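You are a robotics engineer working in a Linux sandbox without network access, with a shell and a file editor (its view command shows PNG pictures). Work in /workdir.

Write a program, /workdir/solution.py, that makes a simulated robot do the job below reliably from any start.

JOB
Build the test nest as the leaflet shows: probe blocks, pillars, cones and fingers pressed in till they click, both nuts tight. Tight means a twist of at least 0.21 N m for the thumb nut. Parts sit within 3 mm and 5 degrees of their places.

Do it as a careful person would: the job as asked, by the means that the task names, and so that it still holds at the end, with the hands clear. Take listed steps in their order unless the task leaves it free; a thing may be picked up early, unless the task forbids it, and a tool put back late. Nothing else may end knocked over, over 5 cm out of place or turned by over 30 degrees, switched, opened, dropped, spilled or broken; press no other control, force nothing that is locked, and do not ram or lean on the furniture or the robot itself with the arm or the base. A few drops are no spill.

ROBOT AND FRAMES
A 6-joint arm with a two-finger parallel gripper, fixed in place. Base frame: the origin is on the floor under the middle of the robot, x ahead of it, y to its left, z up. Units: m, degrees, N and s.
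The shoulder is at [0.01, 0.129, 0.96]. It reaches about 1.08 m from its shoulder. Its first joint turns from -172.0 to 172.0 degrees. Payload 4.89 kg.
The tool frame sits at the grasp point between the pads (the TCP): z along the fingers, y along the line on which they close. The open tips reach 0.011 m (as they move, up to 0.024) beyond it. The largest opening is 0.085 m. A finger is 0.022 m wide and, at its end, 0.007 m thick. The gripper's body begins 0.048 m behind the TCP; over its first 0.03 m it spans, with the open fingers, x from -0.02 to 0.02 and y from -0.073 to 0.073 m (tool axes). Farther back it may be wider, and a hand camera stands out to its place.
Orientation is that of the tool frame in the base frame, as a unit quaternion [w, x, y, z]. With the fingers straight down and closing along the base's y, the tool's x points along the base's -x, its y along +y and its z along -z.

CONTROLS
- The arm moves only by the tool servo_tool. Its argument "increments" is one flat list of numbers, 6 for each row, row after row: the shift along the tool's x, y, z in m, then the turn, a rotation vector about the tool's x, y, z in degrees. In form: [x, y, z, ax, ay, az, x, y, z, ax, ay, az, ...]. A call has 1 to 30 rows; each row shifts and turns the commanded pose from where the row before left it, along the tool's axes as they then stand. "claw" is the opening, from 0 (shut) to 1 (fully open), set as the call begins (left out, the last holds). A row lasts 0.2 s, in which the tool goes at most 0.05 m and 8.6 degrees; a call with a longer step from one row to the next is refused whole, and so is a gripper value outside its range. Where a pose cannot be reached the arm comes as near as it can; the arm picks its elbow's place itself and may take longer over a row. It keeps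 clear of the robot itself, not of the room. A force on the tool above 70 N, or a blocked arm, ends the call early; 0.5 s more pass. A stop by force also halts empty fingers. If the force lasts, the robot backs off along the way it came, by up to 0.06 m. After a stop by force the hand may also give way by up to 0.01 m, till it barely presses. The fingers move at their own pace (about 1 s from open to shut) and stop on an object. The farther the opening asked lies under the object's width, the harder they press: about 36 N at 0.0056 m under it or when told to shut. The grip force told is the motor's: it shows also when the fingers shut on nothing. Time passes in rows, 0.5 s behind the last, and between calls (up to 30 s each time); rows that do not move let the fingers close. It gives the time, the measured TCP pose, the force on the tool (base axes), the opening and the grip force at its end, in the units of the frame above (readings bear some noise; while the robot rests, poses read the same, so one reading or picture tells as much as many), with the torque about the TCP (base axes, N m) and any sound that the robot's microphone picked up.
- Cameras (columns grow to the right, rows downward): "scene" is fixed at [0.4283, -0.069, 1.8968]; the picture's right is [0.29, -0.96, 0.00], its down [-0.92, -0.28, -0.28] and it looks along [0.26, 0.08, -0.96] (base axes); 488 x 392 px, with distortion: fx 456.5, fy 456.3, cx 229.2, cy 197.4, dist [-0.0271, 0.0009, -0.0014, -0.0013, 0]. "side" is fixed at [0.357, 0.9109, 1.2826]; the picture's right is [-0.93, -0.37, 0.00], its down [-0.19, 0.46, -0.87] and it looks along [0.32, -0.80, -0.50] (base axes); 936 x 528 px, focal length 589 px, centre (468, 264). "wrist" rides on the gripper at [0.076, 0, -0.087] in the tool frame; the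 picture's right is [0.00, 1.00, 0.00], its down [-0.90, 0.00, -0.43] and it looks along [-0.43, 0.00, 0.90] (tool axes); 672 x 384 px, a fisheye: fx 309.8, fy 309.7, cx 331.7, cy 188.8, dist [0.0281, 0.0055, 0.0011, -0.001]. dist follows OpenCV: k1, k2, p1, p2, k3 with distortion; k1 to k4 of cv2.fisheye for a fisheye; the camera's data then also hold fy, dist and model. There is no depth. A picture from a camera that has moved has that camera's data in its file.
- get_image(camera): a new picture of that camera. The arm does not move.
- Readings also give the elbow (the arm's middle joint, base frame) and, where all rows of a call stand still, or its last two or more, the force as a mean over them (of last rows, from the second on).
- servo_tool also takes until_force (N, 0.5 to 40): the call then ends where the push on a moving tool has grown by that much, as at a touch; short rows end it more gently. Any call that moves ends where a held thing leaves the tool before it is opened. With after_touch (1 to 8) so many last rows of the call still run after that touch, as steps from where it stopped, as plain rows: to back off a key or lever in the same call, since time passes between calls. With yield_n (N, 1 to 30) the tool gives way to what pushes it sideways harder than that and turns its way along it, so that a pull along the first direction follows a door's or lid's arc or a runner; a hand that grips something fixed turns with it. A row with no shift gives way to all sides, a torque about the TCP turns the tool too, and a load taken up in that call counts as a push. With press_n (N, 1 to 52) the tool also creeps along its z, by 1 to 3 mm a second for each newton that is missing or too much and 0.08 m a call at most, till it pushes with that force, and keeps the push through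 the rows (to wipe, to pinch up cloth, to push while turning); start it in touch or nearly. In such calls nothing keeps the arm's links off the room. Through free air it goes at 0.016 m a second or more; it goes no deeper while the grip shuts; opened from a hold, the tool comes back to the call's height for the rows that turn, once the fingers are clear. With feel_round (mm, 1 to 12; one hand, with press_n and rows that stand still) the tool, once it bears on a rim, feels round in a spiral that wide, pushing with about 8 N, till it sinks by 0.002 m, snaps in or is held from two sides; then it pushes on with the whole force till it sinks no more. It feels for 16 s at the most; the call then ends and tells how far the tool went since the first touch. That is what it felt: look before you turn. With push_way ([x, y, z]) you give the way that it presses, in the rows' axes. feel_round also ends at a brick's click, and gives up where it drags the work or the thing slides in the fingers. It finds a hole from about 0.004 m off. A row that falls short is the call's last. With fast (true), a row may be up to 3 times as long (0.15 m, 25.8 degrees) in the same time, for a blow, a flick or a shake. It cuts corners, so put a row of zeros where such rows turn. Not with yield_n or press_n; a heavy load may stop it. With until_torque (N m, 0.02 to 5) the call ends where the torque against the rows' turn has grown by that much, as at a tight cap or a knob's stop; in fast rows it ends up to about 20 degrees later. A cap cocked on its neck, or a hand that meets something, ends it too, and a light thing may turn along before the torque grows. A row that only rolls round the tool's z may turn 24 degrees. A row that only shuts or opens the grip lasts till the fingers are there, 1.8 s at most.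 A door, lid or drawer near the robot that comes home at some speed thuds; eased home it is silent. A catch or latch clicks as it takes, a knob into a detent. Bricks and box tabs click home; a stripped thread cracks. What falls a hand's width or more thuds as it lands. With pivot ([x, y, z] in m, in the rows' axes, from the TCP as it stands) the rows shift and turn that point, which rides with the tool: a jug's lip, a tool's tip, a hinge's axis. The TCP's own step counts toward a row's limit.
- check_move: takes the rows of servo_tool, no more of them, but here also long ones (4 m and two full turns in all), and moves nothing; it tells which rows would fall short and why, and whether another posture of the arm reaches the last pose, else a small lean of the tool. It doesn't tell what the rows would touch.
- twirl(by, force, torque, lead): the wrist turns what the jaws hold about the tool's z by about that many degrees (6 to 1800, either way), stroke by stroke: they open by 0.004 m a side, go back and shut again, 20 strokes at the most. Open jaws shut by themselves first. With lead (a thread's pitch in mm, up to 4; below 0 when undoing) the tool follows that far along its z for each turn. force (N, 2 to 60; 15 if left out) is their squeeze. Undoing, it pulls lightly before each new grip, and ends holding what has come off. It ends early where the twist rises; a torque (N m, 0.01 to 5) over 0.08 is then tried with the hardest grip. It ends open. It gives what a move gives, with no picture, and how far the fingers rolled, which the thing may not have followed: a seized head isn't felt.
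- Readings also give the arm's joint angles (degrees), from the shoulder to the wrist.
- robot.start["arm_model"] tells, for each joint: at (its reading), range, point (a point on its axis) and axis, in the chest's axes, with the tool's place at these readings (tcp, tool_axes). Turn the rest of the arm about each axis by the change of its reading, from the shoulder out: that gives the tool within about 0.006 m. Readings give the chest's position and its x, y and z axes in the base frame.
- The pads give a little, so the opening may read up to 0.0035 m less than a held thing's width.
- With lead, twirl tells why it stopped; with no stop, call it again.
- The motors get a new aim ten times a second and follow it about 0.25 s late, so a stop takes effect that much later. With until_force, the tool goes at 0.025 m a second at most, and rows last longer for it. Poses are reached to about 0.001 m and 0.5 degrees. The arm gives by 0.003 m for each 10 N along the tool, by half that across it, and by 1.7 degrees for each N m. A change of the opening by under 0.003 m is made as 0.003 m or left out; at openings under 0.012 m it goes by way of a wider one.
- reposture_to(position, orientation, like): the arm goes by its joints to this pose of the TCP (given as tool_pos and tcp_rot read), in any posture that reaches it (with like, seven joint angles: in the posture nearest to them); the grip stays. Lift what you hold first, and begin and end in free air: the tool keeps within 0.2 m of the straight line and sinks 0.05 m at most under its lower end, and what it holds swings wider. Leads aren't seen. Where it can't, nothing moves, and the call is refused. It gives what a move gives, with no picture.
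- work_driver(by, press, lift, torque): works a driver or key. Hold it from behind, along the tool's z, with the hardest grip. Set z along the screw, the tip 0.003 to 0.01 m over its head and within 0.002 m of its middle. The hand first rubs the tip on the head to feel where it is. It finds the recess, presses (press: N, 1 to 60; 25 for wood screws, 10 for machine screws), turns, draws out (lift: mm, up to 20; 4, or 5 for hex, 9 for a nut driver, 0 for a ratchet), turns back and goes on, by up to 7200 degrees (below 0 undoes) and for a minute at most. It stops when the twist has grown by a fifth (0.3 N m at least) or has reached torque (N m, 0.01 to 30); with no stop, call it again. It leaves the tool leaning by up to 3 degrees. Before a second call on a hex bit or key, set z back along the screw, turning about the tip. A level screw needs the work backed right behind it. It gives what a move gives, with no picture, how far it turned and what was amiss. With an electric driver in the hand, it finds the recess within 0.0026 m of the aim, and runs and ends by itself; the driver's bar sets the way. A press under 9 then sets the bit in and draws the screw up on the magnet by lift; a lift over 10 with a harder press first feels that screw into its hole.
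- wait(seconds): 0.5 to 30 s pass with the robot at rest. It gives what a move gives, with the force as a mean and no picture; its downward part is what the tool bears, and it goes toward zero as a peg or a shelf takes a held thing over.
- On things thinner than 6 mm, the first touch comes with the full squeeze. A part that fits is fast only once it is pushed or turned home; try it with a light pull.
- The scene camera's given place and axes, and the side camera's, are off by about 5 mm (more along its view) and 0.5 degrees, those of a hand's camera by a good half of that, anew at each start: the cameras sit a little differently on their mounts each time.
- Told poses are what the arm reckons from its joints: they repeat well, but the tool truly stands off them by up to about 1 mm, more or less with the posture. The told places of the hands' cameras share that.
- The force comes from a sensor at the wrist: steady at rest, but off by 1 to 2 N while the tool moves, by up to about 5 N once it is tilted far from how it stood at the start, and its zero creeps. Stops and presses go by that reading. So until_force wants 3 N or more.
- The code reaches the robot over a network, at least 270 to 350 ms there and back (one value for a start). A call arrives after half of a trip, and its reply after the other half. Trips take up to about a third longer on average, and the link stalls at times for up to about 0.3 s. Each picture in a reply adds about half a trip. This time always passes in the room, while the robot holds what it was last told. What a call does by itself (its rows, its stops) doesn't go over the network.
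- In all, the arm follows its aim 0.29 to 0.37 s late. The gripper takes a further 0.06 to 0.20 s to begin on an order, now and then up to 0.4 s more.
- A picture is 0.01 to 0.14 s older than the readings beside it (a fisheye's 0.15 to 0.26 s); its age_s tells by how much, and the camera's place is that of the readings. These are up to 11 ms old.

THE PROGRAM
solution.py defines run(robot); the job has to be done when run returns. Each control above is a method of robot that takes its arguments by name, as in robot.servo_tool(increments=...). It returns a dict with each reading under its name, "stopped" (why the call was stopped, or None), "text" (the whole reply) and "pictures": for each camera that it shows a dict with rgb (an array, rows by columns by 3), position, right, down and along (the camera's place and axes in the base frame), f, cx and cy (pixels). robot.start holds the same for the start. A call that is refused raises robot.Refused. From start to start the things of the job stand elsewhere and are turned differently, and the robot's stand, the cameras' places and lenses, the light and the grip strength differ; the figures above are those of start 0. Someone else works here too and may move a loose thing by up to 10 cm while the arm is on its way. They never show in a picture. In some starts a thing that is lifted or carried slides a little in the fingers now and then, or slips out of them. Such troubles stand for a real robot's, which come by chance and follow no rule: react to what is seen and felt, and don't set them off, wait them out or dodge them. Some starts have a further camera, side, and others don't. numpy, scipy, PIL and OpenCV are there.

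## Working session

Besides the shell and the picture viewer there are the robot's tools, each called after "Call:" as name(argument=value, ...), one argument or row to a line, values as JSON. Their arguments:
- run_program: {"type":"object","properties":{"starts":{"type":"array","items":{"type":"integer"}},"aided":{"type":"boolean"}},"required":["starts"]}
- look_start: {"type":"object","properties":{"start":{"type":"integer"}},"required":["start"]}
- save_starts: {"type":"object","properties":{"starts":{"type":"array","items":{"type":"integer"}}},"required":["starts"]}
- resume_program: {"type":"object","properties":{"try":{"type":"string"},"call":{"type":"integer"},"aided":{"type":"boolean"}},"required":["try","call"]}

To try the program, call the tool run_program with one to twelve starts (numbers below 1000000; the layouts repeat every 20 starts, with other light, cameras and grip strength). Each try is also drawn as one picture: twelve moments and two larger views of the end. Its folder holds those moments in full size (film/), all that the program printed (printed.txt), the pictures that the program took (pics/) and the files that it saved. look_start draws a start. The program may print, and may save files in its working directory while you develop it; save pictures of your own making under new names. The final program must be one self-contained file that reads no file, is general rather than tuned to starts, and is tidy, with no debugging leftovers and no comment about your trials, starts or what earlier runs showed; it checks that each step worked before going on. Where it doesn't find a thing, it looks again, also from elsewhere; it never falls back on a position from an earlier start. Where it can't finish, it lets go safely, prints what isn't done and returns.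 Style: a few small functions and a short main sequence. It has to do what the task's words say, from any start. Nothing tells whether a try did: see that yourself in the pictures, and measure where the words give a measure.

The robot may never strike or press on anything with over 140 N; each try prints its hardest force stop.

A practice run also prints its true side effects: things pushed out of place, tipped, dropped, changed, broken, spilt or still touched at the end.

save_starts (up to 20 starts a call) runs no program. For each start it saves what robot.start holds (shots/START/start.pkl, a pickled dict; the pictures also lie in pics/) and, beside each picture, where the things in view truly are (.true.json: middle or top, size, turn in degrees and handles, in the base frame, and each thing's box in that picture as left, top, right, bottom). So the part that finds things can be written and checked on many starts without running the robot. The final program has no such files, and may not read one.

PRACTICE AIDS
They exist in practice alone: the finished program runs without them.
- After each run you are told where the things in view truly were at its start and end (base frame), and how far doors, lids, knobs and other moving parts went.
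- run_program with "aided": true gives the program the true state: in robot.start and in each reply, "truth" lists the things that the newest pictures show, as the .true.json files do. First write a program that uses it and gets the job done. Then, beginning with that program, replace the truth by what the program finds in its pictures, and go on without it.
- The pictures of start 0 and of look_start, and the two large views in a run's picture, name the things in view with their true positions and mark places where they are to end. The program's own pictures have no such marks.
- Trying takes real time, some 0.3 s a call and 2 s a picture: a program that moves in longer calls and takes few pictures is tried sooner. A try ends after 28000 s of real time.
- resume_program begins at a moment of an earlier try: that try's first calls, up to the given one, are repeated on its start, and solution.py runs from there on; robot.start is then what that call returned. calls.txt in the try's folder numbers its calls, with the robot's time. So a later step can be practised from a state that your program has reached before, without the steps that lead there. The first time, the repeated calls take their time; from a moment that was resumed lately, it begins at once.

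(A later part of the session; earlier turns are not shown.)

View /workdir/v/a.jpg

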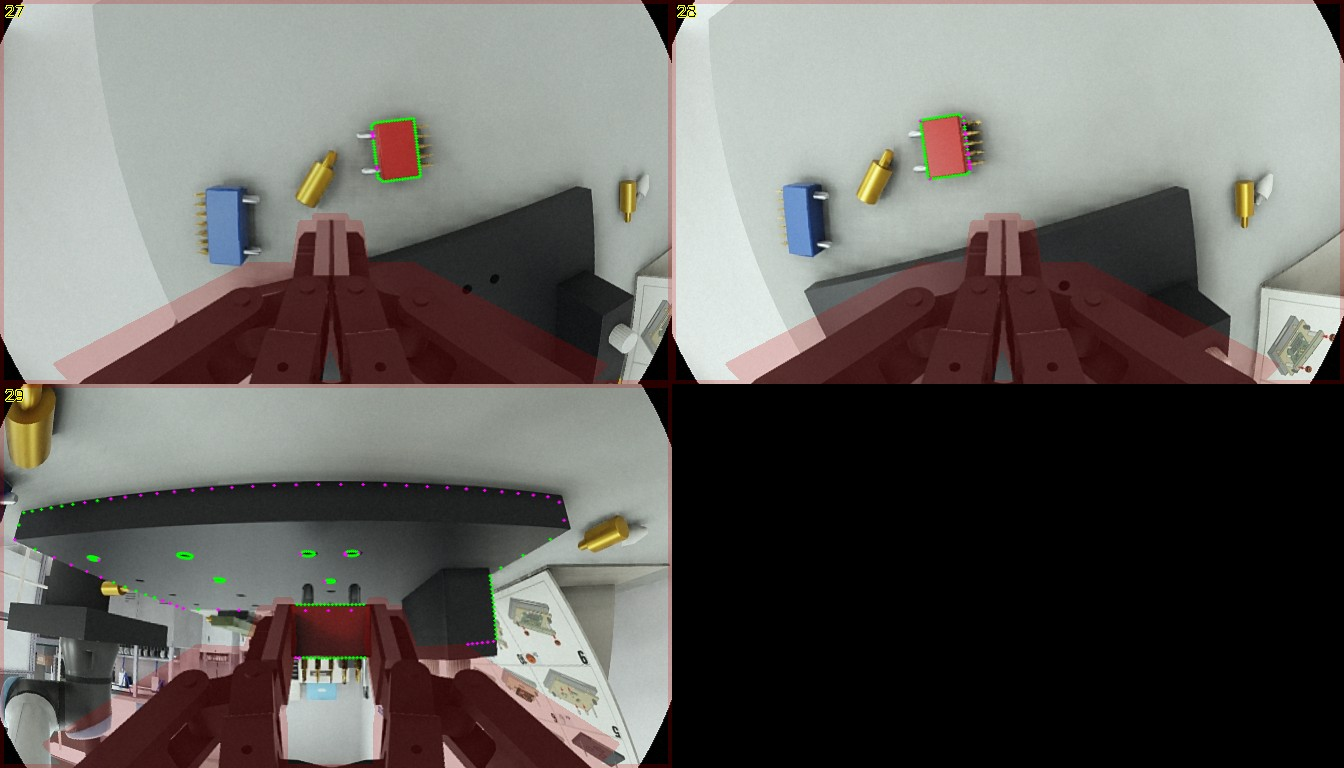

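```bash
cd /workdir; ls; wc -l src/*.py; cat src/a_geometry.py src/b_hand.py src/b_parts.py
```

```text
ba.py
build.py
cam.py
close.py
data
dev.py
harness.py
lib0.py
mont.py
mos.py
o1.txt
o2.txt
pics
runs
shots
show.py
solution.py
src
start0
sub.py
t1.py
t10.py
t11.py
t12.py
t13.py
t14.py
t15.py
t16.py
t17.py
t2.py
t3.py
t4.py
t5.py
t6.py
t7.py
t8.py
t9.py
tools.py
v
   80 src/a_geometry.py
   41 src/b_hand.py
  116 src/b_parts.py
  214 src/c_vision.py
  213 src/d_find.py
  106 src/e_reach.py
  101 src/f_grasp.py
   60 src/g_arm.py
  153 src/h_cell.py
  173 src/i_handle.py
   39 src/z_main.py
 1296 total
"""Build the test nest: find each part with the hand camera, fit it, and check that it sits.

Lengths are in mm, angles in degrees, poses are 4 x 4 matrices in the robot's base frame.
"""
from dataclasses import dataclass, field, replace
from functools import cache
from itertools import islice, product

import cv2
import numpy as np
from numpy.linalg import inv, norm
from scipy import ndimage
from scipy.spatial import ConvexHull
from scipy.spatial.transform import Rotation

X, Y, Z = np.eye(3)
TABLE = 740.0


# ------------------------------------------------------------------ geometry

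def pose(rotation=np.eye(3), place=(0, 0, 0)):
    T = np.eye(4)
    T[:3, :3], T[:3, 3] = rotation, place
    return T


def shift(x=0, y=0, z=0):
    return pose(place=(x, y, z))


def turn(axis, angle):
    return twist(np.r_[0, 0, 0, axis * angle])


def twist(v):
    """The pose of a shift v[:3] and a rotation vector v[3:]."""
    return pose(cv2.Rodrigues(np.radians(np.asarray(v[3:], float)))[0], v[:3])


def between(A, B):
    """The shift and rotation vector that lead from A to B, along A's axes."""
    D = inv(A) @ B
    return np.r_[D[:3, 3], Rotation.from_matrix(D[:3, :3]).as_rotvec(degrees=True)]


def placed(T, points):
    return np.asarray(points, float) @ T[:3, :3].T + T[:3, 3]


def unit(v):
    return v / (norm(v, axis=-1, keepdims=True) + 1e-12)


def angle(a, b):
    return np.degrees(np.arccos(np.clip(unit(a) @ unit(b), -1, 1)))


def aligned(T, own_axis, direction, about=(0, 0, 0)):
    """T turned the shortest way, about a point of its own, so that own_axis points in a direction."""
    now = T[:3, :3] @ own_axis
    R = turn(unit(np.cross(now, direction)), angle(now, direction))[:3, :3] @ T[:3, :3]
    return pose(R, placed(T, about) - R @ about)


def disc(r, z, x=0, y=0):
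    a = np.linspace(0, 2 * np.pi, 20, endpoint=False)
    return np.c_[x + r * np.cos(a), y + r * np.sin(a), np.full(20, z)]


def rod(r, z0, z1, x=0, y=0):
    return np.r_[disc(r, z0, x, y), disc(r, z1, x, y)]


def tile(length, width, z, x=0, y=0):
    return np.array([(1, 1, 0), (-1, 1, 0), (-1, -1, 0), (1, -1, 0)]) * (length / 2, width / 2, 0) + (x, y, z)


def box(length, width, z0, z1, x=0, y=0):
    return np.r_[tile(length, width, z0, x, y), tile(length, width, z1, x, y)]


# ------------------------------------------------------------------ the hand's shape

CAMERA = pose(np.array([[0, 1, 0], [-0.903, 0, -0.4297], [-0.4297, 0, 0.903]]).T, (76, 0, -87))


def tip(opening):
    """How far the finger tips reach beyond the TCP."""
    return np.sqrt(57.15 ** 2 - (opening / 2 - 6) ** 2) - 33.35


def finger_solids(opening):
    """Convex pieces of both fingers, in the tool frame."""
    inner, end = opening / 2, tip(opening)
    outer = 64 + 12 * opening / 85
    finger = [box(22, 6.5, end - 6, end, 0, inner + 3.25),
              box(22, 12, end - 38, end - 6, 0, inner + 6),
              np.r_[tile(36, 24, end - 41, 0, inner + 12), tile(36, outer - 12, -62, 0, outer / 2 + 6)]]
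    return finger + [solid * (1, -1, 1) for solid in finger]


def surface(solids, step):
    """Points all over some convex pieces, about that far apart."""
    points = []
    for solid in solids:
        for a, b, c in solid[ConvexHull(solid).simplices]:
            n = int(max(norm(a - b), norm(b - c), norm(c - a)) / step) + 1
            i, j = np.nonzero(np.tri(n + 1))
            points.append(a + np.outer(i / n, b - a) + np.outer(j / n, c - b))
    points = np.concatenate(points)
    return np.concatenate([points[np.unique((points / step).round(), axis=0, return_index=True)[1]], *solids])


@cache
def hand_points(opening):
    """Points on the finger pads, on the links that carry them, and on the rest of the hand."""
    fingers = finger_solids(opening)
    links = fingers[2::3] + [box(40, 128 + 24 * opening / 85, -80, -62), box(40, 60, -62, -48)]
    body = [rod(40, -200, -88), box(24, 44, -120, -83, -44), box(34, 30, -116, -80, 84), box(60, 24, -130, -105, 60)]
    return surface(fingers[:2] + fingers[3:5], 2), surface(links, 5), surface(body, 15)


# ------------------------------------------------------------------ the parts

@dataclass(eq=False)
class Stance:
    """A way to rest on a top at z = 0, and the marks that then show: (shade, convex shape), the plainest first."""
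    rest: np.ndarray
    marks: list


@dataclass(eq=False)
class Kind:
    """A kind of thing. Its origin lies on the face that it sits on in the nest, z points up."""
    name: str
    solids: list                               # convex pieces, the body first
    stances: list
    count: int = 1
    large: bool = False
    spots: list = field(default_factory=list)  # (shade, points) that tell which way round it lies
    hold: tuple = ()                           # a plate's: place of the finger tips, turn of the hand, width, drop
    pegs: tuple = ()                           # where along x it has pegs

    @property
    def top(self):
        return np.concatenate(self.solids)[:, 2].max()

    @property
    def peg_length(self):
        return -np.concatenate(self.solids)[:, 2].min()

    @property
    def middle(self):
        return (self.solids[0].min(axis=0) + self.solids[0].max(axis=0)) / 2


@dataclass(eq=False)
class Thing:
    kind: Kind
    marks: list
    pose: np.ndarray
    score: float = 1
    seated: bool = False

    @property
    def middle(self):
        return placed(self.pose, self.kind.middle)


def holes(radius, z, places):
    return [('hole', disc(radius, z, x, y)) for x, y in places]


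def on_side(radius):
    return shift(z=radius) @ turn(X, 90)


def large_kind(name, solids, height, marks, hold=()):
    return Kind(name, solids, [Stance(shift(z=height), marks)], large=True, hold=hold)


def block_kind(name, shade, length, width, pitch):
    body, probes = box(length, width, 0, 21), box(length - 6, width - 6, 21, 31)
    pegs = (-pitch / 2, pitch / 2)
    row = np.linspace(5 - length / 2, length / 2 - 5, 12)
    return Kind(name + ' block', [body, probes] + [rod(2.3, -10, 0, x) for x in pegs],
                [Stance(rest, [(shade, body)]) for rest in (on_side(width / 2), shift())], pegs=pegs,
                spots=[('olive', [(x, y, 26.5) for x in row]) for y in (4.5 - width / 2, width / 2 - 4.5)])


def pin_kind(name, shade, solids, radius, count):
    marks = [(shade, solid) for solid in solids]
    return Kind(name, solids, [Stance(on_side(radius), marks), Stance(shift(), marks)], count, pegs=(0,))


RODS = [(-97.6, 0), (97.6, 0)]
PILLAR_HOLES = [(-78, 58), (78, 58), (-78, -58), (78, -58)]
BLOCK_HOLES = [(-40, 28), (-40, 8), (26, 22), (42, 22), (-16, -28), (16, -28)]
CONE_HOLES = [(-40, 61.5), (-69, 30), (40, -61.5), (69, -30)]
FINGER_HOLES = [(-35, 0), (35, 0)]
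PILLAR_RACK, CONE_RACK = ([(x, y) for x in (-75, -25, 25, 75)] for y in (-40, -100))
BLOCK_RACK = [(-75, 20), (-75, 40), (-21, 30), (11, 30), (62, 30), (78, 30)]
KNOBS = [rod(9, 8, 30, 92, 50), rod(9, 8, 30, -92, -50)]
WINDOWS = [tile(43.5, 15, 8, 0, -28), tile(17.5, 29.5, 8, -40, 18), tile(29, 21, 8, 34, 22)]
HOLDER_SHAPE = [box(220, 260, -15, 0), box(100, 30, 0, 42, 0, 107)]
LEAN = turn(X, 60)

BASE = large_kind('base', [box(230, 160, -21, 0)] + [rod(4, 0, 98, *p) for p in RODS], 21,
                  [('dark', box(230, 160, -21, 0))] + holes(2.85, 0, PILLAR_HOLES) + holes(2.35, 0, BLOCK_HOLES))
HOLDER = large_kind('holder', HOLDER_SHAPE, 15, [('dark', solid) for solid in HOLDER_SHAPE]
                    + holes(3.8, 0, PILLAR_RACK) + holes(3.3, 0, CONE_RACK + BLOCK_RACK))
LEAFLET = large_kind('leaflet', [placed(LEAN, box(426, 302, -4, 2, 0, 150)), box(426, 400, 0, 6, 0, 200)], 2,
                     [('dark', placed(LEAN, tile(91, 63, 0, 151.5, 46))),
                      ('white', placed(LEAN, tile(420, 297, 0, 0, 148.5)))])
CARRIER = large_kind('carrier plate', [box(220, 146, 0, 8)] + KNOBS, 16,
                     [('gold', tile(220, 146, 8))] + holes(4.2, 8, RODS) + holes(2.35, 8, CONE_HOLES)
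                     + [('hole', knob) for knob in KNOBS] + [('pale', window) for window in WINDOWS],
                     ((0, -54.25, 1.5), 0, 37, 4.5))
BOARD = large_kind('board', [box(125, 110, 0, 1.6), box(26, 18, 0, 17, -11.3, 30), box(27, 20, 0, 15, -2.4, 11),
                             box(22, 15, 0, 13, 31, 41), box(112, 98, 0, 9)], 16,
                   [('green', np.r_[tile(125, 90, 1.6), tile(105, 110, 1.6)]), ('lime', box(22, 15, 2, 11, 31, 41)),
                    ('gold', box(9, 18, 2, 13, -11.3, 10.5)), ('gold', box(9, 18, 2, 13, 6.5, 12)),
                    ('white', box(10, 25, 2, 8, -50.5, -19))], ((-2.4, 7, 4.6), 90, 26.5, 0))
BAR_TOP = [('olive', tile(226, 30, 12))] + holes(4.2, 12, RODS) + holes(2.9, 12, FINGER_HOLES)
BAR_EDGE = [('olive', box(226, 30, 0, 12))] + BAR_TOP[1:] + [(s, c * (1, -1, 0)) for s, c in BAR_TOP[1:]]
BAR = Kind('press bar', [box(226, 30, 0, 12)],
           [Stance(shift(z=16), BAR_TOP), Stance(shift(), BAR_TOP), Stance(on_side(15), BAR_EDGE)], large=True)
RED = block_kind('red', 'red', 32, 20, 20)
BLUE = block_kind('blue', 'blue', 46, 18, 32)
YELLOW = block_kind('yellow', 'gold', 32, 24, 16)
PILLAR = pin_kind('pillar', 'gold', [rod(7, 0, 25), np.r_[rod(2.75, -7, 0), disc(1.2, -9.4)]], 7, 4)
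CONE = pin_kind('cone', 'white', [np.r_[rod(6, 0, 10), disc(2, 20)], np.r_[rod(2.4, -4.5, 0), disc(1, -6.6)]], 6, 4)
SLEEVE = Kind('sleeve', [rod(10, 0, 40)], [Stance(shift(), [('hole', disc(4.3, 40)), ('white', disc(10, 40))]),
                                           Stance(on_side(10), [('white', rod(10, 0, 40))])], 2)
NUT = Kind('thumb nut', [rod(15, 0, 12)], [Stance(shift(), [('orange', rod(15, 0, 12)), ('hole', disc(4.2, 12))])], 2)
FINGER = Kind('finger', [rod(8, 0, 12), rod(3, -50, 0)], [Stance(shift(), [('white', rod(8, 0, 12))])], 2)
```

```bash
cd /workdir; cat src/c_vision.py src/d_find.py
```

```text
# ------------------------------------------------------------------ pictures

SHADES = {  # weights of red, green and blue that make a colour stand out
    'red': (1.2, -2, .8), 'blue': (-1.5, 0, 1.5), 'gold': (.7, .7, -1.4), 'orange': (1, 0, -1),
    'olive': (0, 2, -2), 'green': (-1.5, 3, -1.5), 'lime': (-1, 1, 0), 'pale': (-.5, -.5, 1),
    'white': (.3, .5, 1.2), 'dark': (-.33, -.33, -.33), 'hole': (-.33, -.33, -.33)}


@dataclass
class Lens:
    """What is learnt about the hand camera: the error of its mount and its colour cast."""
    mount: np.ndarray = field(default_factory=lambda: np.eye(4))
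    tint: np.ndarray = field(default_factory=lambda: np.ones(3))
    calibrated: bool = False


class View:
    """A picture of the hand camera, with the fingers masked out."""

    def __init__(self, picture, lens, opening):
        self.rgb, self.lens, self.shades = picture['rgb'], lens, {}
        axes = np.array([picture['right'], picture['down'], picture['along']]).T
        self.told = pose(Rotation.from_matrix(axes).as_matrix(), 1000 * np.array(picture['position']))
        self.focal = np.array([picture['f'], picture['fy']])
        self.middle = np.array([picture['cx'], picture['cy']])
        self.bend = np.r_[picture['dist'][::-1], 1]
        self.free = np.zeros(self.rgb.shape[:2], np.uint8)
        self.free[4:-4, 4:-4] = 1
        self.hide(finger_solids(opening), self.told @ inv(CAMERA))

    def hide(self, solids, T):
        """Mask out what some solids at a pose cover."""
        for solid in solids:
            hull = cv2.convexHull(self.pixels(placed(T, solid)).round().astype(np.int32))
            cv2.fillConvexPoly(self.free, hull, 0)
            cv2.polylines(self.free, [hull], True, 0, 4)

    @property
    def pose(self):
        return self.told @ self.lens.mount

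    def pixels(self, points):
        q = placed(inv(self.pose), points)
        r = np.hypot(q[..., 0], q[..., 1]) + 1e-9
        a = np.arctan2(r, q[..., 2])
        return q[..., :2] * (a * np.polyval(self.bend, a * a) / r)[..., None] * self.focal + self.middle

    def shows(self, uv):
        return sample(self.free, uv) > 0

    def shade(self, name):
        """How strongly each pixel has a colour, or for 'light' how bright its surroundings are."""
        if name not in self.shades:
            rgb = self.rgb / np.float32(self.lens.tint)
            if name == 'light':
                self.shades[name] = cv2.GaussianBlur(rgb.max(axis=2), (0, 0), 2.5) + 15
            else:
                self.shades[name] = cv2.GaussianBlur(rgb @ np.float32(SHADES[name]), (0, 0), 0.7)
        return self.shades[name]


def sample(image, uv):
    """The image's values at an array of places, 0 outside it."""
    flat = np.float32(uv).reshape(-1, 2)
    grid = np.resize(flat, (len(flat) // 512 + 1, 512, 2))
    values = cv2.remap(image, grid, None, cv2.INTER_LINEAR)
    return values.reshape(-1, *image.shape[2:])[:len(flat)].reshape(*uv.shape[:-1], *image.shape[2:])


# ------------------------------------------------------------------ fitting outlines

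def rim(corners):
    """The silhouette of a convex shape given in camera axes: its corners in order, or None if unseen."""
    if corners[:, 2].min() < 10:
        return None
    if is_flat(corners):
        facing = unit(np.cross(corners[1] - corners[0], corners[2] - corners[1])) @ unit(corners.mean(axis=0))
        if facing > -0.2:
            return None
    return corners[cv2.convexHull(np.float32(corners[:, :2] / corners[:, 2:]), returnPoints=False).ravel()]


def is_flat(corners):
    return abs((corners - corners[0]) @ unit(np.cross(corners[1] - corners[0], corners[2] - corners[1]))).max() < 1e-3


def covered(loop, points):
    a, p = loop[:, :2] / loop[:, 2:], points[:, :2] / points[:, 2:]
    side, to = unit(np.roll(a, -1, axis=0) - a), p[:, None] - a
    return (side[:, 0] * to[..., 1] - side[:, 1] * to[..., 0] > -0.003).all(axis=1)


def outline(marks, T, view, ground=None):
    """Points along the visible outlines of a thing at pose T: {shade: (points, pixels, outward normals)}."""
    to_camera = inv(view.pose) @ T
    loops = [(shade, rim(placed(to_camera, corners)), is_flat(corners)) for shade, corners in marks]
    loops = [entry for entry in loops if entry[1] is not None]
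    found = {}
    for shade, loop, _ in loops:
        closed = np.r_[loop, loop[:1]]
        run = np.r_[0, np.cumsum(norm(np.diff(closed[:, :2] / closed[:, 2:], axis=0), axis=1))]
        count = int(np.clip(run[-1] * view.focal[0] / 2, 12, 70))
        at = (np.arange(count) + 0.5) * run[-1] / count
        edge = np.searchsorted(run, at) - 1
        along = closed[edge + 1] - closed[edge]
        points = closed[edge] + along * ((at - run[edge]) / (run[edge + 1] - run[edge]))[:, None]
        keep = np.ones(count, bool)
        for other_shade, other, flat in loops:
            if other is not loop and other_shade == shade and not flat:
                keep &= ~covered(other, points)
        found.setdefault(shade, []).append(np.stack([points, points + 0.1 * unit(along)])[:, keep])
    for shade, pairs in found.items():
        points, ahead = placed(view.pose, np.concatenate(pairs, axis=1))
        uv = view.pixels(points)
        normal = unit(view.pixels(ahead) - uv)[:, ::-1] * (1, -1)
        keep = view.shows(uv)
        if ground is not None:
            keep &= ground.in_sight(points, view.pose[:3, 3])
        found[shade] = points[keep], uv[keep], normal[keep]
    return {shade: entry for shade, entry in found.items() if len(entry[0])}


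def edge_strength(view, shade, uv, normal):
    """From 0 to 1, how clearly the shade falls off along the normals at these pixels."""
    image, across = view.shade(shade), normal[..., ::-1] * (1, -1)
    fall = sample(image, uv - normal) - sample(image, uv + normal)
    skew = abs(sample(image, uv - across) - sample(image, uv + across))
    contrast = np.maximum(fall - skew, 0) / (sample(view.shade('light'), uv) + 1)
    return contrast ** 2 / (contrast ** 2 + 0.07 ** 2)


def edge_offsets(view, shade, uv, normal, reach):
    """How far along each normal the picture has its edge, and how clear that edge is."""
    steps = np.arange(-reach - 1, reach + 1.1, 0.5)
    profile = sample(view.shade(shade), uv[:, None] + steps[:, None] * normal[:, None])
    fall, steps = profile[:, :-2] - profile[:, 2:], steps[1:-1]
    peak = (fall[:, 1:-1] >= fall[:, :-2]) & (fall[:, 1:-1] > fall[:, 2:])
    best = 1 + np.argmax(peak * fall[:, 1:-1] / (1 + (steps[1:-1] / reach) ** 2), axis=1)
    rows = np.arange(len(uv))
    left, top, right = (fall[rows, best + k] for k in (-1, 0, 1))
    offset = steps[best] + np.clip(0.25 * (right - left) / (2 * top - left - right + 1e-6), -0.25, 0.25)
    return offset, peak[rows, best - 1] * edge_strength(view, shade, uv + offset[:, None] * normal, normal)


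def leverage(frame, points, pull):
    """How pixels respond when the points shift and turn along the axes of a frame."""
    R = frame[:3, :3]
    return np.c_[pull @ R, np.radians(np.cross(points - frame[:3, 3], pull) @ R)]


def fit(marks, T, views, slack, reach=4, ground=None, frame=None, mount_slack=None):
    """Refine a pose so that the marks' outlines lie on the pictures' edges.

    slack tells how far it may shift and turn along the axes of frame (the room's, if none is given).
    With mount_slack the camera's mount is refined along with it.
    """
    frame = pose(place=T[:3, 3]) if frame is None else frame
    prior = np.r_[slack, np.zeros(6) if mount_slack is None else mount_slack]
    stiffness, state = np.diag(1 / (prior ** 2 + 1e-10)), np.zeros(12)
    start, lens = inv(frame) @ T, views[0].lens
    mount = lens.mount
    for span in np.maximum(reach * np.array([1, 1, 0.7, 0.5, 0.3, 0.2]), 1.5):
        rows = []
        for view in views:
            for shade, (points, uv, normal) in outline(marks, T, view, ground).items():
                pull = np.stack([((view.pixels(points + 0.1 * d) - uv) * normal).sum(axis=1) for d in (X, Y, Z)], 1) * 10
                rows.append(np.c_[leverage(frame @ twist(state[:6]), points, pull), -leverage(view.pose, points, pull),
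                                  np.transpose(edge_offsets(view, shade, uv, normal, span))])
        if not rows:
            break
        rows = np.concatenate(rows)
        J, offset, clarity, step = rows[:, :12], rows[:, 12], rows[:, 13], np.zeros(12)
        for scale in (span, span / 2, span / 3, span / 3):
            weighted = J.T * (0.6 * clarity / (1 + ((offset - J @ step) / scale) ** 2) ** 2)
            step = np.linalg.solve(weighted @ J + stiffness, weighted @ offset - stiffness @ state)
        state += step
        T = frame @ twist(state[:6]) @ start
        if mount_slack is not None:
            lens.mount = mount @ twist(state[6:])
    return T


def agreement(marks, T, views, ground=None):
    """From 0 to 1, how much of the marks' outlines the pictures bear out."""
    strengths = [edge_strength(view, shade, uv, normal) for view in views
                 for shade, (_, uv, normal) in outline(marks, T, view, ground).items()]
    return sum(s.sum() for s in strengths) / (sum(map(len, strengths)) + 5)


def slide(marks, T, views, shifts):
    """The shift of a pose that the pictures bear out best: (agreement, pose)."""
    total, count = np.zeros(len(shifts)), 5
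    middle = placed(T, marks[0][1].mean(axis=0))
    for view in views:
        moves = view.pixels(middle + shifts) - view.pixels(middle)
        for shade, (_, uv, normal) in outline(marks, T, view).items():
            total += edge_strength(view, shade, uv[::2] + moves[:, None], normal[::2]).sum(axis=1)
            count += len(uv[::2])
    return total.max() / count, shift(*shifts[total.argmax()]) @ T


def tinge(kind, T, views):
    """From 0 to 1, how well a kind's telling spots have their shade, in the worst view that shows them."""
    shares = []
    for view in views if kind.spots else []:
        to_camera = inv(view.pose) @ T
        body = rim(placed(to_camera, kind.solids[0]))
        shown = [(shade, view.pixels(placed(T, points))) for shade, points in kind.spots
                 if body is not None and covered(body, placed(to_camera, points)).mean() < 0.5]
        shares.append(max((np.clip(sample(view.shade(shade), uv) / (sample(view.shade('light'), uv) + 1), 0, 0.5).mean() * 2
                           for shade, uv in shown), default=np.nan))
    return np.nanmean(shares) if np.isfinite(shares).any() else 0.2 * bool(kind.spots)


# ------------------------------------------------------------------ what stands on the table

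class Ground:
    """The height of the table and of the things on it, on a grid of 1 mm."""
    CORNER, SIZE = np.array([200, -800]), np.array([1050, 1650])

    def __init__(self, things, clutter=()):
        height = np.full(self.SIZE, TABLE, np.float32)
        for x, y in self.cells(np.reshape(clutter, (-1, 3))):
            height[x - 2:x + 3, y - 2:y + 3] = TABLE + 16
        self.heights = {0: height}
        for thing in things:
            for solid in thing.kind.solids:
                self.add(placed(thing.pose, solid))

    def cells(self, points):
        return np.clip((points[..., :2] - self.CORNER).round().astype(int), 0, self.SIZE - 1)

    def add(self, corners):
        cells = self.cells(corners)
        low, high = cells.min(axis=0), cells.max(axis=0) + 1
        inside = np.zeros(high - low, np.uint8)
        cv2.fillConvexPoly(inside, cv2.convexHull(np.int32(cells - low)[:, ::-1].copy()), 1)
        x, y = np.nonzero(inside) + low[:, None]
        top = np.full(len(x), corners[:, 2].max())
        for a, b, c, d in ConvexHull(corners).equations:
            if c > 0.4:
                top = np.minimum(top, -(a * (x + self.CORNER[0]) + b * (y + self.CORNER[1]) + d) / c)
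        self.heights[0][x, y] = np.maximum(self.heights[0][x, y], top)

    def at(self, points, spread=0):
        """The greatest height within spread of each point."""
        if spread not in self.heights:
            kernel = cv2.getStructuringElement(cv2.MORPH_ELLIPSE, (2 * spread + 1,) * 2)
            self.heights[spread] = cv2.dilate(self.heights[0], kernel)
        cells = self.cells(points)
        return self.heights[spread][cells[..., 0], cells[..., 1]]

    def clearance(self, points, spread):
        return (points[:, 2] - self.at(points, spread)).min()

    def in_sight(self, points, eye):
        rays = points[:, None] + np.arange(6, 100, 4)[:, None] * unit(eye - points)[:, None]
        return (rays[..., 2] > self.at(rays) - 1).all(axis=1)


# ------------------------------------------------------------------ finding things in pictures

def mosaic(views, ground, lift, step, lean):
    """A map of what lies that high over the ground, the table's colour as 1, and its cells' places.

    Each cell comes from the view that sees it most nearly from above, or with lean from the robot's side.
    """
    xs, ys = np.arange(300, 1120, step), np.arange(-720, 760, step)
    places = np.stack(np.broadcast_arrays(xs[:, None], ys, 0), axis=-1).astype(np.float32)
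    places[..., 2] = ground.at(places) + lift
    image, slant = np.ones(places.shape, np.float32), np.full(places.shape[:2], 1.0)
    for view in views:
        x, y, height = view.pose[:3, 3] - (0, 0, TABLE)
        here = np.hypot(xs[:, None] - x - lean * height, ys - y) / height
        cells = here < slant
        uv = view.pixels(places[cells])
        cells[cells.copy()] = shown = view.shows(uv)
        white = np.percentile(view.rgb[40:230, 100:570].mean(axis=2), 70) * view.lens.tint
        image[cells], slant[cells] = sample(view.rgb, uv[shown]) / white, here[cells]
    return image, places


def patches(image, shade, shapes, step):
    """Where a mosaic shows the outline of these shapes in that shade, the clearest first: (cell, yaw)."""
    values = cv2.GaussianBlur(image @ np.float32(SHADES[shade]), (0, 0), 1)
    slopes = np.gradient(values) / (cv2.GaussianBlur(image.max(axis=2), (0, 0), 2) + 0.1)
    slopes /= np.hypot(*slopes) + (0.04 if shade in ('white', 'dark') else 0.1)
    radius = norm(np.concatenate(shapes)[:, :2], axis=1).max()
    reach = int(radius / step) + 3
    best, best_yaw = np.zeros(values.shape), np.zeros(values.shape)
    for yaw in np.arange(0, 360 if len(shapes) > 1 else 180, np.clip(350 / radius, 3, 30)):
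        footprint = np.zeros((8 * (2 * reach + 1),) * 2, np.float32)
        for shape in shapes:
            corners = 8 * (placed(turn(Z, yaw), shape)[:, 1::-1] / step + reach + 0.5)
            cv2.fillConvexPoly(footprint, cv2.convexHull(np.int32(corners)), 1)
        edges = np.gradient(cv2.resize(footprint, None, fx=1 / 8, fy=1 / 8, interpolation=cv2.INTER_AREA))
        response = sum(cv2.filter2D(slope, -1, edge) for slope, edge in zip(slopes, edges)) / np.hypot(*edges).sum()
        best_yaw[response > best] = yaw
        best = np.maximum(best, response)
    peaks = np.argwhere((best == ndimage.maximum_filter(best, int(min(1.4 * radius, 30) / step))) & (best > 0.15))
    return [(cell, best_yaw[cell]) for cell in sorted(map(tuple, peaks), key=lambda cell: -best[cell])]


def nearest_views(views, point, number):
    seeing = [view for view in views if view.shows(view.pixels(point + tile(20, 20, 0))).all()]
    return sorted(seeing, key=lambda view: norm(view.pose[:3, 3] - point))[:number]


def guesses(kind, stance, place, yaws=None):
    """Things at rest with their plainest mark over a place on a top, turned in each of these ways."""
    x, y, _ = placed(stance.rest, stance.marks[0][1]).mean(axis=0)
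    if yaws is None:
        yaws = [0] if is_round(kind) and stance.rest[2, 2] > 0.9 else range(0, 360, 15)
    return [Thing(kind, stance.marks, shift(*place) @ turn(Z, yaw) @ shift(-x, -y) @ stance.rest) for yaw in yaws]


def is_round(kind):
    return len(kind.solids[0]) > 8


def is_upright(thing):
    return thing.pose[2, 2] > 0.9


def merit(thing, views):
    return thing.score + 0.3 * tinge(thing.kind, thing.pose, views)


def match(things, views, reach, ground=None):
    """The one of several rough guesses that, once refined, fits the pictures best."""
    kind = things[0].kind
    steps = np.arange(-reach, reach + 0.1, 2 if kind.large else 1.5)
    shifts = np.array(list(product(steps, steps, (0,) if kind.large else (0, 7, 14))))
    for thing in things:
        thing.score, thing.pose = slide(thing.marks[:1] if kind.large else thing.marks, thing.pose, views, shifts)
    things = sorted(things, key=lambda thing: -merit(thing, views))[:4]
    slack = (10, 10, 0, 0, 0, 5) if kind in (BASE, HOLDER, LEAFLET) else (5, 5, 5, 10, 10, 10)
    if len(views) == 1:
        slack = (5, 5, 1, 1, 1, 10)
    for thing in things:
        up = thing.pose[2, :3]
        for marks, span in [(thing.marks[:1], 10)] * kind.large + [(thing.marks, 4)]:
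            thing.pose = fit(marks, thing.pose, views, slack, span, ground, pose(place=thing.middle))
        thing.score = agreement(thing.marks, thing.pose, views, ground) * (angle(up, thing.pose[2, :3]) < 45)
    return max(things, key=lambda thing: merit(thing, views))


def settled(thing, views, ground):
    """The thing laid flat on the top under it, if the pictures allow that."""
    kind, up = thing.kind, thing.pose[2, :3]
    flat = np.eye(3)[abs(up).argmax()] * np.sign(up[abs(up).argmax()])
    if is_round(kind) and not flat[2]:
        flat = unit(up * (1, 1, 0))
    T = aligned(thing.pose, flat, Z, kind.middle)
    gap = placed(T, kind.solids[0])[:, 2].min() - ground.at(thing.middle)
    rests = abs(gap) < 3
    T = fit(thing.marks, raised(T, -gap * rests), views, (2, 2, 0.6 if rests else 2, 0, 0, 5), 3, ground, pose(place=thing.middle))
    score = agreement(thing.marks, T, views, ground)
    allowed = 0 if kind.large else 0.08 if rests or flat[2] else 0.02
    return replace(thing, pose=T, score=score) if score > thing.score - allowed and angle(up, flat) < 12 else thing


def identify(thing, views, ground, reach):
    """The thing that close pictures show about where one was seen before, whichever way it lies."""
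    kind = thing.kind
    if kind.large:
        rough = [replace(thing)]
    else:
        rough = [guess for stance in kind.stances for guess in guesses(kind, stance, thing.middle * (1, 1, 0) + Z * ground.at(thing.middle))]
        rough.append(replace(thing))
    return settled(match(rough, views, reach, ground), views, ground)


def is_afloat(thing, ground):
    """Whether a thing stands out of the top under it, as no print on that top does."""
    return thing.middle[2] - ground.at(thing.middle) > 2


def covers(thing, point, margin=0):
    """Whether a point lies over or under the box around a thing."""
    corners = placed(thing.pose, np.concatenate(thing.kind.solids))
    return cv2.pointPolygonTest(cv2.convexHull(np.float32(corners[:, :2])), np.float32(point[:2]).tolist(), True) > -margin


def is_same_place(thing, other):
    return not other.kind.large and norm(thing.middle - other.middle) < 10


def plausibility(thing, known, ground):
    """From 0 to 1: a small thing is hardly a print on a top, a known thing again, or the edge of a large one."""
    if thing.kind.large:
        return 1
    if not is_afloat(thing, ground) or any(covers(other, thing.middle, 3) for other in known if other.kind is FINGER):
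        return 0
    return 0.7 if any(covers(other, thing.middle, 3) for other in known if other.kind in (BASE, CARRIER, BAR)) else 1


def search(kind, views, known, ground, mosaics):
    """All that looks like a kind in pictures of the whole table and is not a known thing, the likeliest first."""
    others = [thing for thing in known if kind.large or thing.kind not in (BASE, HOLDER, CARRIER, BAR)]
    found = []
    for stance in kind.stances:
        shade, first = stance.marks[0][0], placed(stance.rest, stance.marks[0][1])
        shapes = [placed(stance.rest, shape) - first.mean(axis=0) for s, shape in stance.marks if s == shade]
        setting = (24, 3, 0) if kind.large else (min(first[:, 2].mean() // 4 * 4 + 2, 40), 1.5, 0)
        if kind is LEAFLET:
            shapes, setting = [tile(91, 62, 0)], (40, 3, 0.6)
        if setting not in mosaics:
            mosaics[setting] = mosaic(views, ground, *setting)
        image, places = mosaics[setting]
        neutral = cv2.blur(np.float32(np.ptp(image, axis=2) < 0.15), (int(240 / setting[1]),) * 2)
        peaks = (peak for peak in patches(image, shade, shapes[:1] if kind.large else shapes, setting[1])
                 if neutral[peak[0]] > 0.45 - 0.25 * (kind is CARRIER) and not any(covers(thing, places[peak[0]]) for thing in others))
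        for cell, yaw in islice(peaks, 8 + 3 * kind.count):
            near = nearest_views(views, places[cell], 5 if kind.large else 3)
            if not near:
                continue
            yaws = range(-120, -59, 6) if kind is LEAFLET else (yaw, yaw + 180) if kind.large else None
            thing = match(guesses(kind, stance, places[cell] - (0, 0, setting[0]), yaws), near, 12 if kind is LEAFLET else 6)
            thing.score = merit(thing, near) * plausibility(thing, known, ground)
            found.append(thing)
            if sum(thing.score > 0.7 for thing in found) >= kind.count:
                break
    found.sort(key=lambda thing: -thing.score)
    return [thing for i, thing in enumerate(found) if not any(covers(better, thing.middle) for better in found[:i])]
```

```bash
cd /workdir; cat src/e_reach.py src/f_grasp.py src/g_arm.py
```

```text
# ------------------------------------------------------------------ where the arm can go

SHOULDER = np.array([60.0, 0, 960])
UPPER_ARM, FOREARM, SIDESTEP, WRIST, HAND = 425, 392, 134, 100, 242
JOINT_RANGES = np.array([(-165, 165), (-90, 107), (12, 159), (-61, 268), (13, 167), (-171, 171)])


def arm_plane(pan):
    """The normal of the plane that the arm bends in, and the direction in it at an angle from upright."""
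    out = np.array([np.cos(pan), np.sin(pan), 0])
    return np.array([-out[1], out[0], 0]), lambda a: np.sin(a) * out + np.cos(a) * Z


def linkage(joints):
    """The tool's pose at these joint angles, and the middles of the joints from the elbow on."""
    pan, lift, elbow, bend, swing, roll = np.radians(joints)
    side, ray = arm_plane(pan)
    ahead, up = ray(lift + elbow - bend + np.pi / 2), ray(lift + elbow - bend)
    chain = SHOULDER + np.cumsum([UPPER_ARM * ray(lift), FOREARM * ray(lift + elbow), SIDESTEP * side, WRIST * ahead], 0)
    z = np.cos(swing) * side - np.sin(swing) * up
    x = -np.cos(roll) * ahead - np.sin(roll) * np.cross(z, ahead)
    return pose(np.c_[x, np.cross(z, x), z], chain[-1] + HAND * z), chain


def joints_for(T):
    """The joint angles for a tool pose, elbow up, or None where it is out of reach."""
    x, z = T[:3, 0], T[:3, 2]
    wrist = T[:3, 3] - HAND * z - SHOULDER
    pan = np.arctan2(wrist[1], wrist[0]) - np.arcsin(min(SIDESTEP / np.hypot(*wrist[:2]), 1))
    side, ray = arm_plane(pan)
    pitch = np.arctan2(-z @ ray(np.pi / 2), -z[2])
    ahead = ray(pitch + np.pi / 2)
    far, high = (wrist - WRIST * ahead) @ np.c_[ray(np.pi / 2), Z]
    elbow = np.arccos(np.clip((far ** 2 + high ** 2 - UPPER_ARM ** 2 - FOREARM ** 2) / (2 * UPPER_ARM * FOREARM), -1, 1))
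    lift = np.arctan2(far, high) - np.arctan2(FOREARM * np.sin(elbow), UPPER_ARM + FOREARM * np.cos(elbow))
    joints = np.degrees([pan, lift, elbow, lift + elbow - pitch, np.arccos(np.clip(z @ side, -1, 1)),
                         np.arctan2(-x @ np.cross(z, ahead), -x @ ahead)])
    return joints if ((joints > JOINT_RANGES[:, 0]) & (joints < JOINT_RANGES[:, 1])).all() else None


def in_reach(*poses):
    return all(joints_for(T) is not None for T in poses)


def raised(T, height):
    return shift(z=height) @ T


def steps(A, B, length):
    """Poses on the straight way from A to B, at most that far apart."""
    way = between(A, B)
    count = int(max(norm(way[:3]) / length, norm(way[3:]) / 8)) + 1
    return [A @ twist(way * (i + 1) / count) for i in range(count)]


def swing(A, B, length):
    """Poses on the way from A to B with all joints turning evenly, at most that far apart."""
    first, last = joints_for(A), joints_for(B)
    count = int(abs(last - first).max() * 6 / length) + 1
    while True:
        poses = [linkage(first + (last - first) * i / count)[0] for i in range(1, count + 1)]
        ways = np.array([between(*pair) for pair in zip([A] + poses, poses)])
        excess = max(norm(ways[:, :3], axis=1).max(), 6 * norm(ways[:, 3:], axis=1).max()) / length
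        if excess <= 1:
            return poses
        count = int(count * excess) + 1


def is_clear(ground, T, opening, spread):
    """Whether the arm reaches a pose and stands free in it, the finger pads by that much to all sides."""
    joints = joints_for(T)
    if joints is None:
        return False
    pads, links, body = hand_points(round(opening))
    return (ground.clearance(placed(T, pads), spread) > -1.5 and ground.clearance(placed(T, links), spread + 3) > 2
            and ground.clearance(placed(T, body), 15) > 4
            and ground.clearance((linkage(joints)[1][:, None] + disc(45, -55)).reshape(-1, 3), 15) > 0)


def is_roomy(ground, T, opening, load):
    """Whether the hand and its load can pass through a pose with room to spare."""
    return is_clear(ground, raised(T, -15), opening, 12) and ground.clearance(placed(T, load), 12) > 15


def exits(ground, T, opening, load):
    """Poses with room to spare that a straight line leads to from T, the nearest first."""
    inward = unit((SHOULDER - T[:3, 3]) * (1, 1, 0))
    for rise, pulls in [(r, (0, r / 2, r)) for r in (0, 25, 50, 80, 120, 170, 230)] + [(200, (200,))]:
        for pull in pulls:
            U = shift(*inward * pull + Z * rise) @ T
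            if in_reach(U) and (not pull or all(is_clear(ground, P, opening, 2) and ground.clearance(placed(P, load), 2) > 0
                                                for P in steps(T, U, 10))):
                if is_roomy(ground, U, opening, load):
                    yield U
                break


def route(ground, start, goal, opening, load):
    """The two poses between which the arm can swing on its way from start to goal, or None."""
    pairs = product(exits(ground, start, opening, load), exits(ground, goal, opening, load))
    for A, B in sorted(pairs, key=lambda pair: norm(pair[0] - start) + norm(pair[1] - goal)):
        if all(is_roomy(ground, T, opening, load) for T in swing(A, B, 25)):
            return A, B
    return None


# ------------------------------------------------------------------ choosing a grasp

DOWN = turn(Y, 180)
TILTS = (0, 10, -10, 15, -15, 20, -20, 30, -30, 40, -40, 50, -50)


@dataclass
class Grasp:
    hold: np.ndarray   # the tool's pose in the thing's frame
    width: float
    worth: float
    short: float = 0   # how far over its place the thing has to be let go
    spread: int = 5    # the room that the pads have around them

    @property
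    def opening(self):
        return self.width + (7 if self.spread > 1 else 4.5)


def pinches(thing):
    """Where two fingers can close on a thing, in its frame: (direction, width, points of contact midway)."""
    kind, up = thing.kind, thing.pose[2, :3]
    low, high = kind.solids[0].min(axis=0), kind.solids[0].max(axis=0)
    if is_round(kind):
        line = np.arange(0.5, kind.solids[0][20, 2])[:, None] * Z
        ways = [turn(Z, yaw)[:3, 0] for yaw in range(0, 180, 15)] if is_upright(thing) else [unit(np.cross(Z, up))]
        found = [(way, high[0] - low[0], line) for way in ways]
    else:
        grid = [np.arange(a + 1.5, b, 3) for a, b in zip(low, high)]
        found = [(way, high[k] - low[k], np.array(list(product(*grid[:k], [kind.middle[k]], *grid[k + 1:]))))
                 for k, way in enumerate((X, Y, Z)[:2 + (kind is BAR)])]
    if kind.pegs:
        ends = np.repeat([(x, 0, (kind.top - kind.peg_length) / 2) for x in kind.pegs], 8, axis=0)
        found.append((Z, kind.top + kind.peg_length, ends))
    return [(way, width, contact) for way, width, contact in found if abs(way @ up) < 0.5 and width < 60]


def plate_grasps(kind):
    (x, y, z), yaw, width, short = kind.hold
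    for tilt, flip in product((0, 8, -8, 15, -15), (0, 180)):
        frame = shift(x, y, z) @ turn(Z, yaw + flip) @ DOWN @ turn(Y, tilt)
        yield Grasp(frame @ shift(z=-tip(width) - 11 * np.sin(np.radians(abs(tilt)))), width, 1 - abs(tilt) / 30, short)


def grasps(thing, goal_up, margin, steepest):
    """Ways to hold a thing that is to be set down with its direction goal_up pointing up.

    The pads stay clear of what it rests on now, and by margin of what it will rest on.
    The hand then leans by no more than steepest.
    """
    up, body = thing.pose[2, :3], thing.kind.solids[0]
    floors = [(up, (body @ up).min() + 0.5), (goal_up, (body @ goal_up).min() + margin)]
    for (across, width, contact), tilt in product(pinches(thing), TILTS):
        down = unit((up @ across) * across - up)
        frame = pose(np.c_[np.cross(across, down), across, down], contact.mean(axis=0)) @ turn(Y, tilt)
        slant = angle(-frame[:3, 2], goal_up)
        x, _, z = placed(inv(frame), contact).T
        for offset in () if slant > steepest else range(-8, 9) if steepest > 30 else (0,):
            corners = placed(frame, tile(22, width + 13, 0, offset))
            depths = [((corners @ n).min() - level) / -(frame[:3, 2] @ n) for n, level in floors]
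            deepest = min(*depths, z.min() + 20)
            for depth in deepest - np.array([0, 2.5, 5, 8]):
                firmness = min(np.clip(np.minimum(11 - abs(x - offset), depth - z) / 2, 0, 1).sum() / 12, 1)
                short = max(0.5 - margin - (depths[1] - depth) * np.cos(np.radians(slant)), 0)
                worth = firmness - (tilt ** 2 + slant ** 2) / 30000 - (abs(offset) / 2 + deepest - depth + 3 * short) / 100
                for flip in (0, 180) if firmness > 0.25 else ():
                    yield Grasp(frame @ shift(offset, 0, depth - tip(width)) @ turn(Z, flip), width, worth, short)


def backed_off(T, distance):
    """A tool pose drawn back upward, square to the line on which the fingers close."""
    return shift(*unit(Z - T[2, 1] * T[:3, 1]) * distance) @ T


def is_workable(ground, T, grasp, spread, rise):
    return (is_clear(ground, T, grasp.opening, spread) and is_clear(ground, T, grasp.width, 1)
            and all(is_clear(ground, backed_off(T, d), grasp.opening, spread) for d in (10, rise)))


def choose_grasp(thing, goals, ground, candidates, rise):
    """The best grasp that can take a thing and bring it to one of these poses: (grasp, goal), or None."""
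    candidates = [replace(grasp, spread=spread, worth=grasp.worth - cost)
                  for grasp in candidates for spread, cost in ((5, 0), (3, 0.1), (1, 0.3))]
    for grasp in sorted(candidates, key=lambda grasp: -grasp.worth) if goals else ():
        taking = thing.pose @ grasp.hold
        if not is_workable(ground, taking, grasp, grasp.spread, 50):
            continue
        for spread in (8, 2):
            open_to = [goal for goal in goals
                       if is_workable(ground, raised(goal @ grasp.hold, grasp.short), grasp, spread, rise)]
            if open_to:
                return grasp, min(open_to, key=lambda goal: strain(goal @ grasp.hold, taking))
    return None


def strain(T, other, travel=0.3):
    """How far the joints at a pose are from an easy posture, and from those at another pose."""
    joints = joints_for(T)
    return norm((joints - (0, 0, 80, 0, 90, 0)) * (0, 0, 1, 0, 1, 0.3)) + travel * norm(joints - joints_for(other))


# ------------------------------------------------------------------ moving the arm

class Setback(Exception):
    """Something went otherwise than planned."""


class Arm:
    def __init__(self, robot):
        self.robot = robot
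        self.read(robot.start)

    def read(self, reply):
        w, x, y, z = reply['tcp_rot']
        self.pose = pose(Rotation.from_quat([x, y, z, w]).as_matrix(), 1000 * np.array(reply['tool_pos']))
        self.opening, self.stopped, self.text = 1000 * reply['opening'], reply['stopped'], reply['text']
        self.force = np.array(reply['wrist_force'])

    def call(self, control, **arguments):
        try:
            self.read(getattr(self.robot, control)(**arguments))
        except self.robot.Refused as refusal:
            raise Setback(f'{control} was refused: {refusal}')

    def follow(self, poses, **options):
        """Pass through these poses. Tells whether the arm got to the end without a stop."""
        rows = [between(A, B) / (1000, 1000, 1000, 1, 1, 1) for A, B in zip([self.pose] + poses, poses)]
        for i in range(0, len(rows), 30):
            self.call('servo_tool', increments=np.ravel(rows[i:i + 30]).tolist(), **options)
            if self.stopped:
                return False
        return True

    def travel(self, poses):
        if not self.follow(poses):
            raise Setback(f'the arm was stopped on its way: {self.stopped}')

    def move(self, T):
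        self.travel(steps(self.pose, T, 40))

    def settle(self, T):
        """Come to a pose in free air as exactly as the arm can."""
        for _ in range(3):
            error = between(self.pose, T)
            if norm(error[:3]) > 0.3 or norm(error[3:]) > 0.25:
                self.move(T)

    def feel_to(self, T, force=5):
        """Move gently to a pose, or until something is touched. Tells whether something was."""
        return not self.follow(steps(self.pose, T, 3), until_force=force)

    def press(self, force, feel=4):
        """Press straight down, feeling round for the hole. Tells whether it clicked."""
        self.call('servo_tool', increments=[0.0] * 12, press_n=force, push_way=(-self.pose[2, :3]).tolist(),
                  **({'feel_round': feel} if feel else {}))
        return 'snap' in self.text or 'click' in self.text

    def grip(self, opening):
        self.call('servo_tool', increments=[0.0] * 6, claw=min(opening / 85, 1))
```

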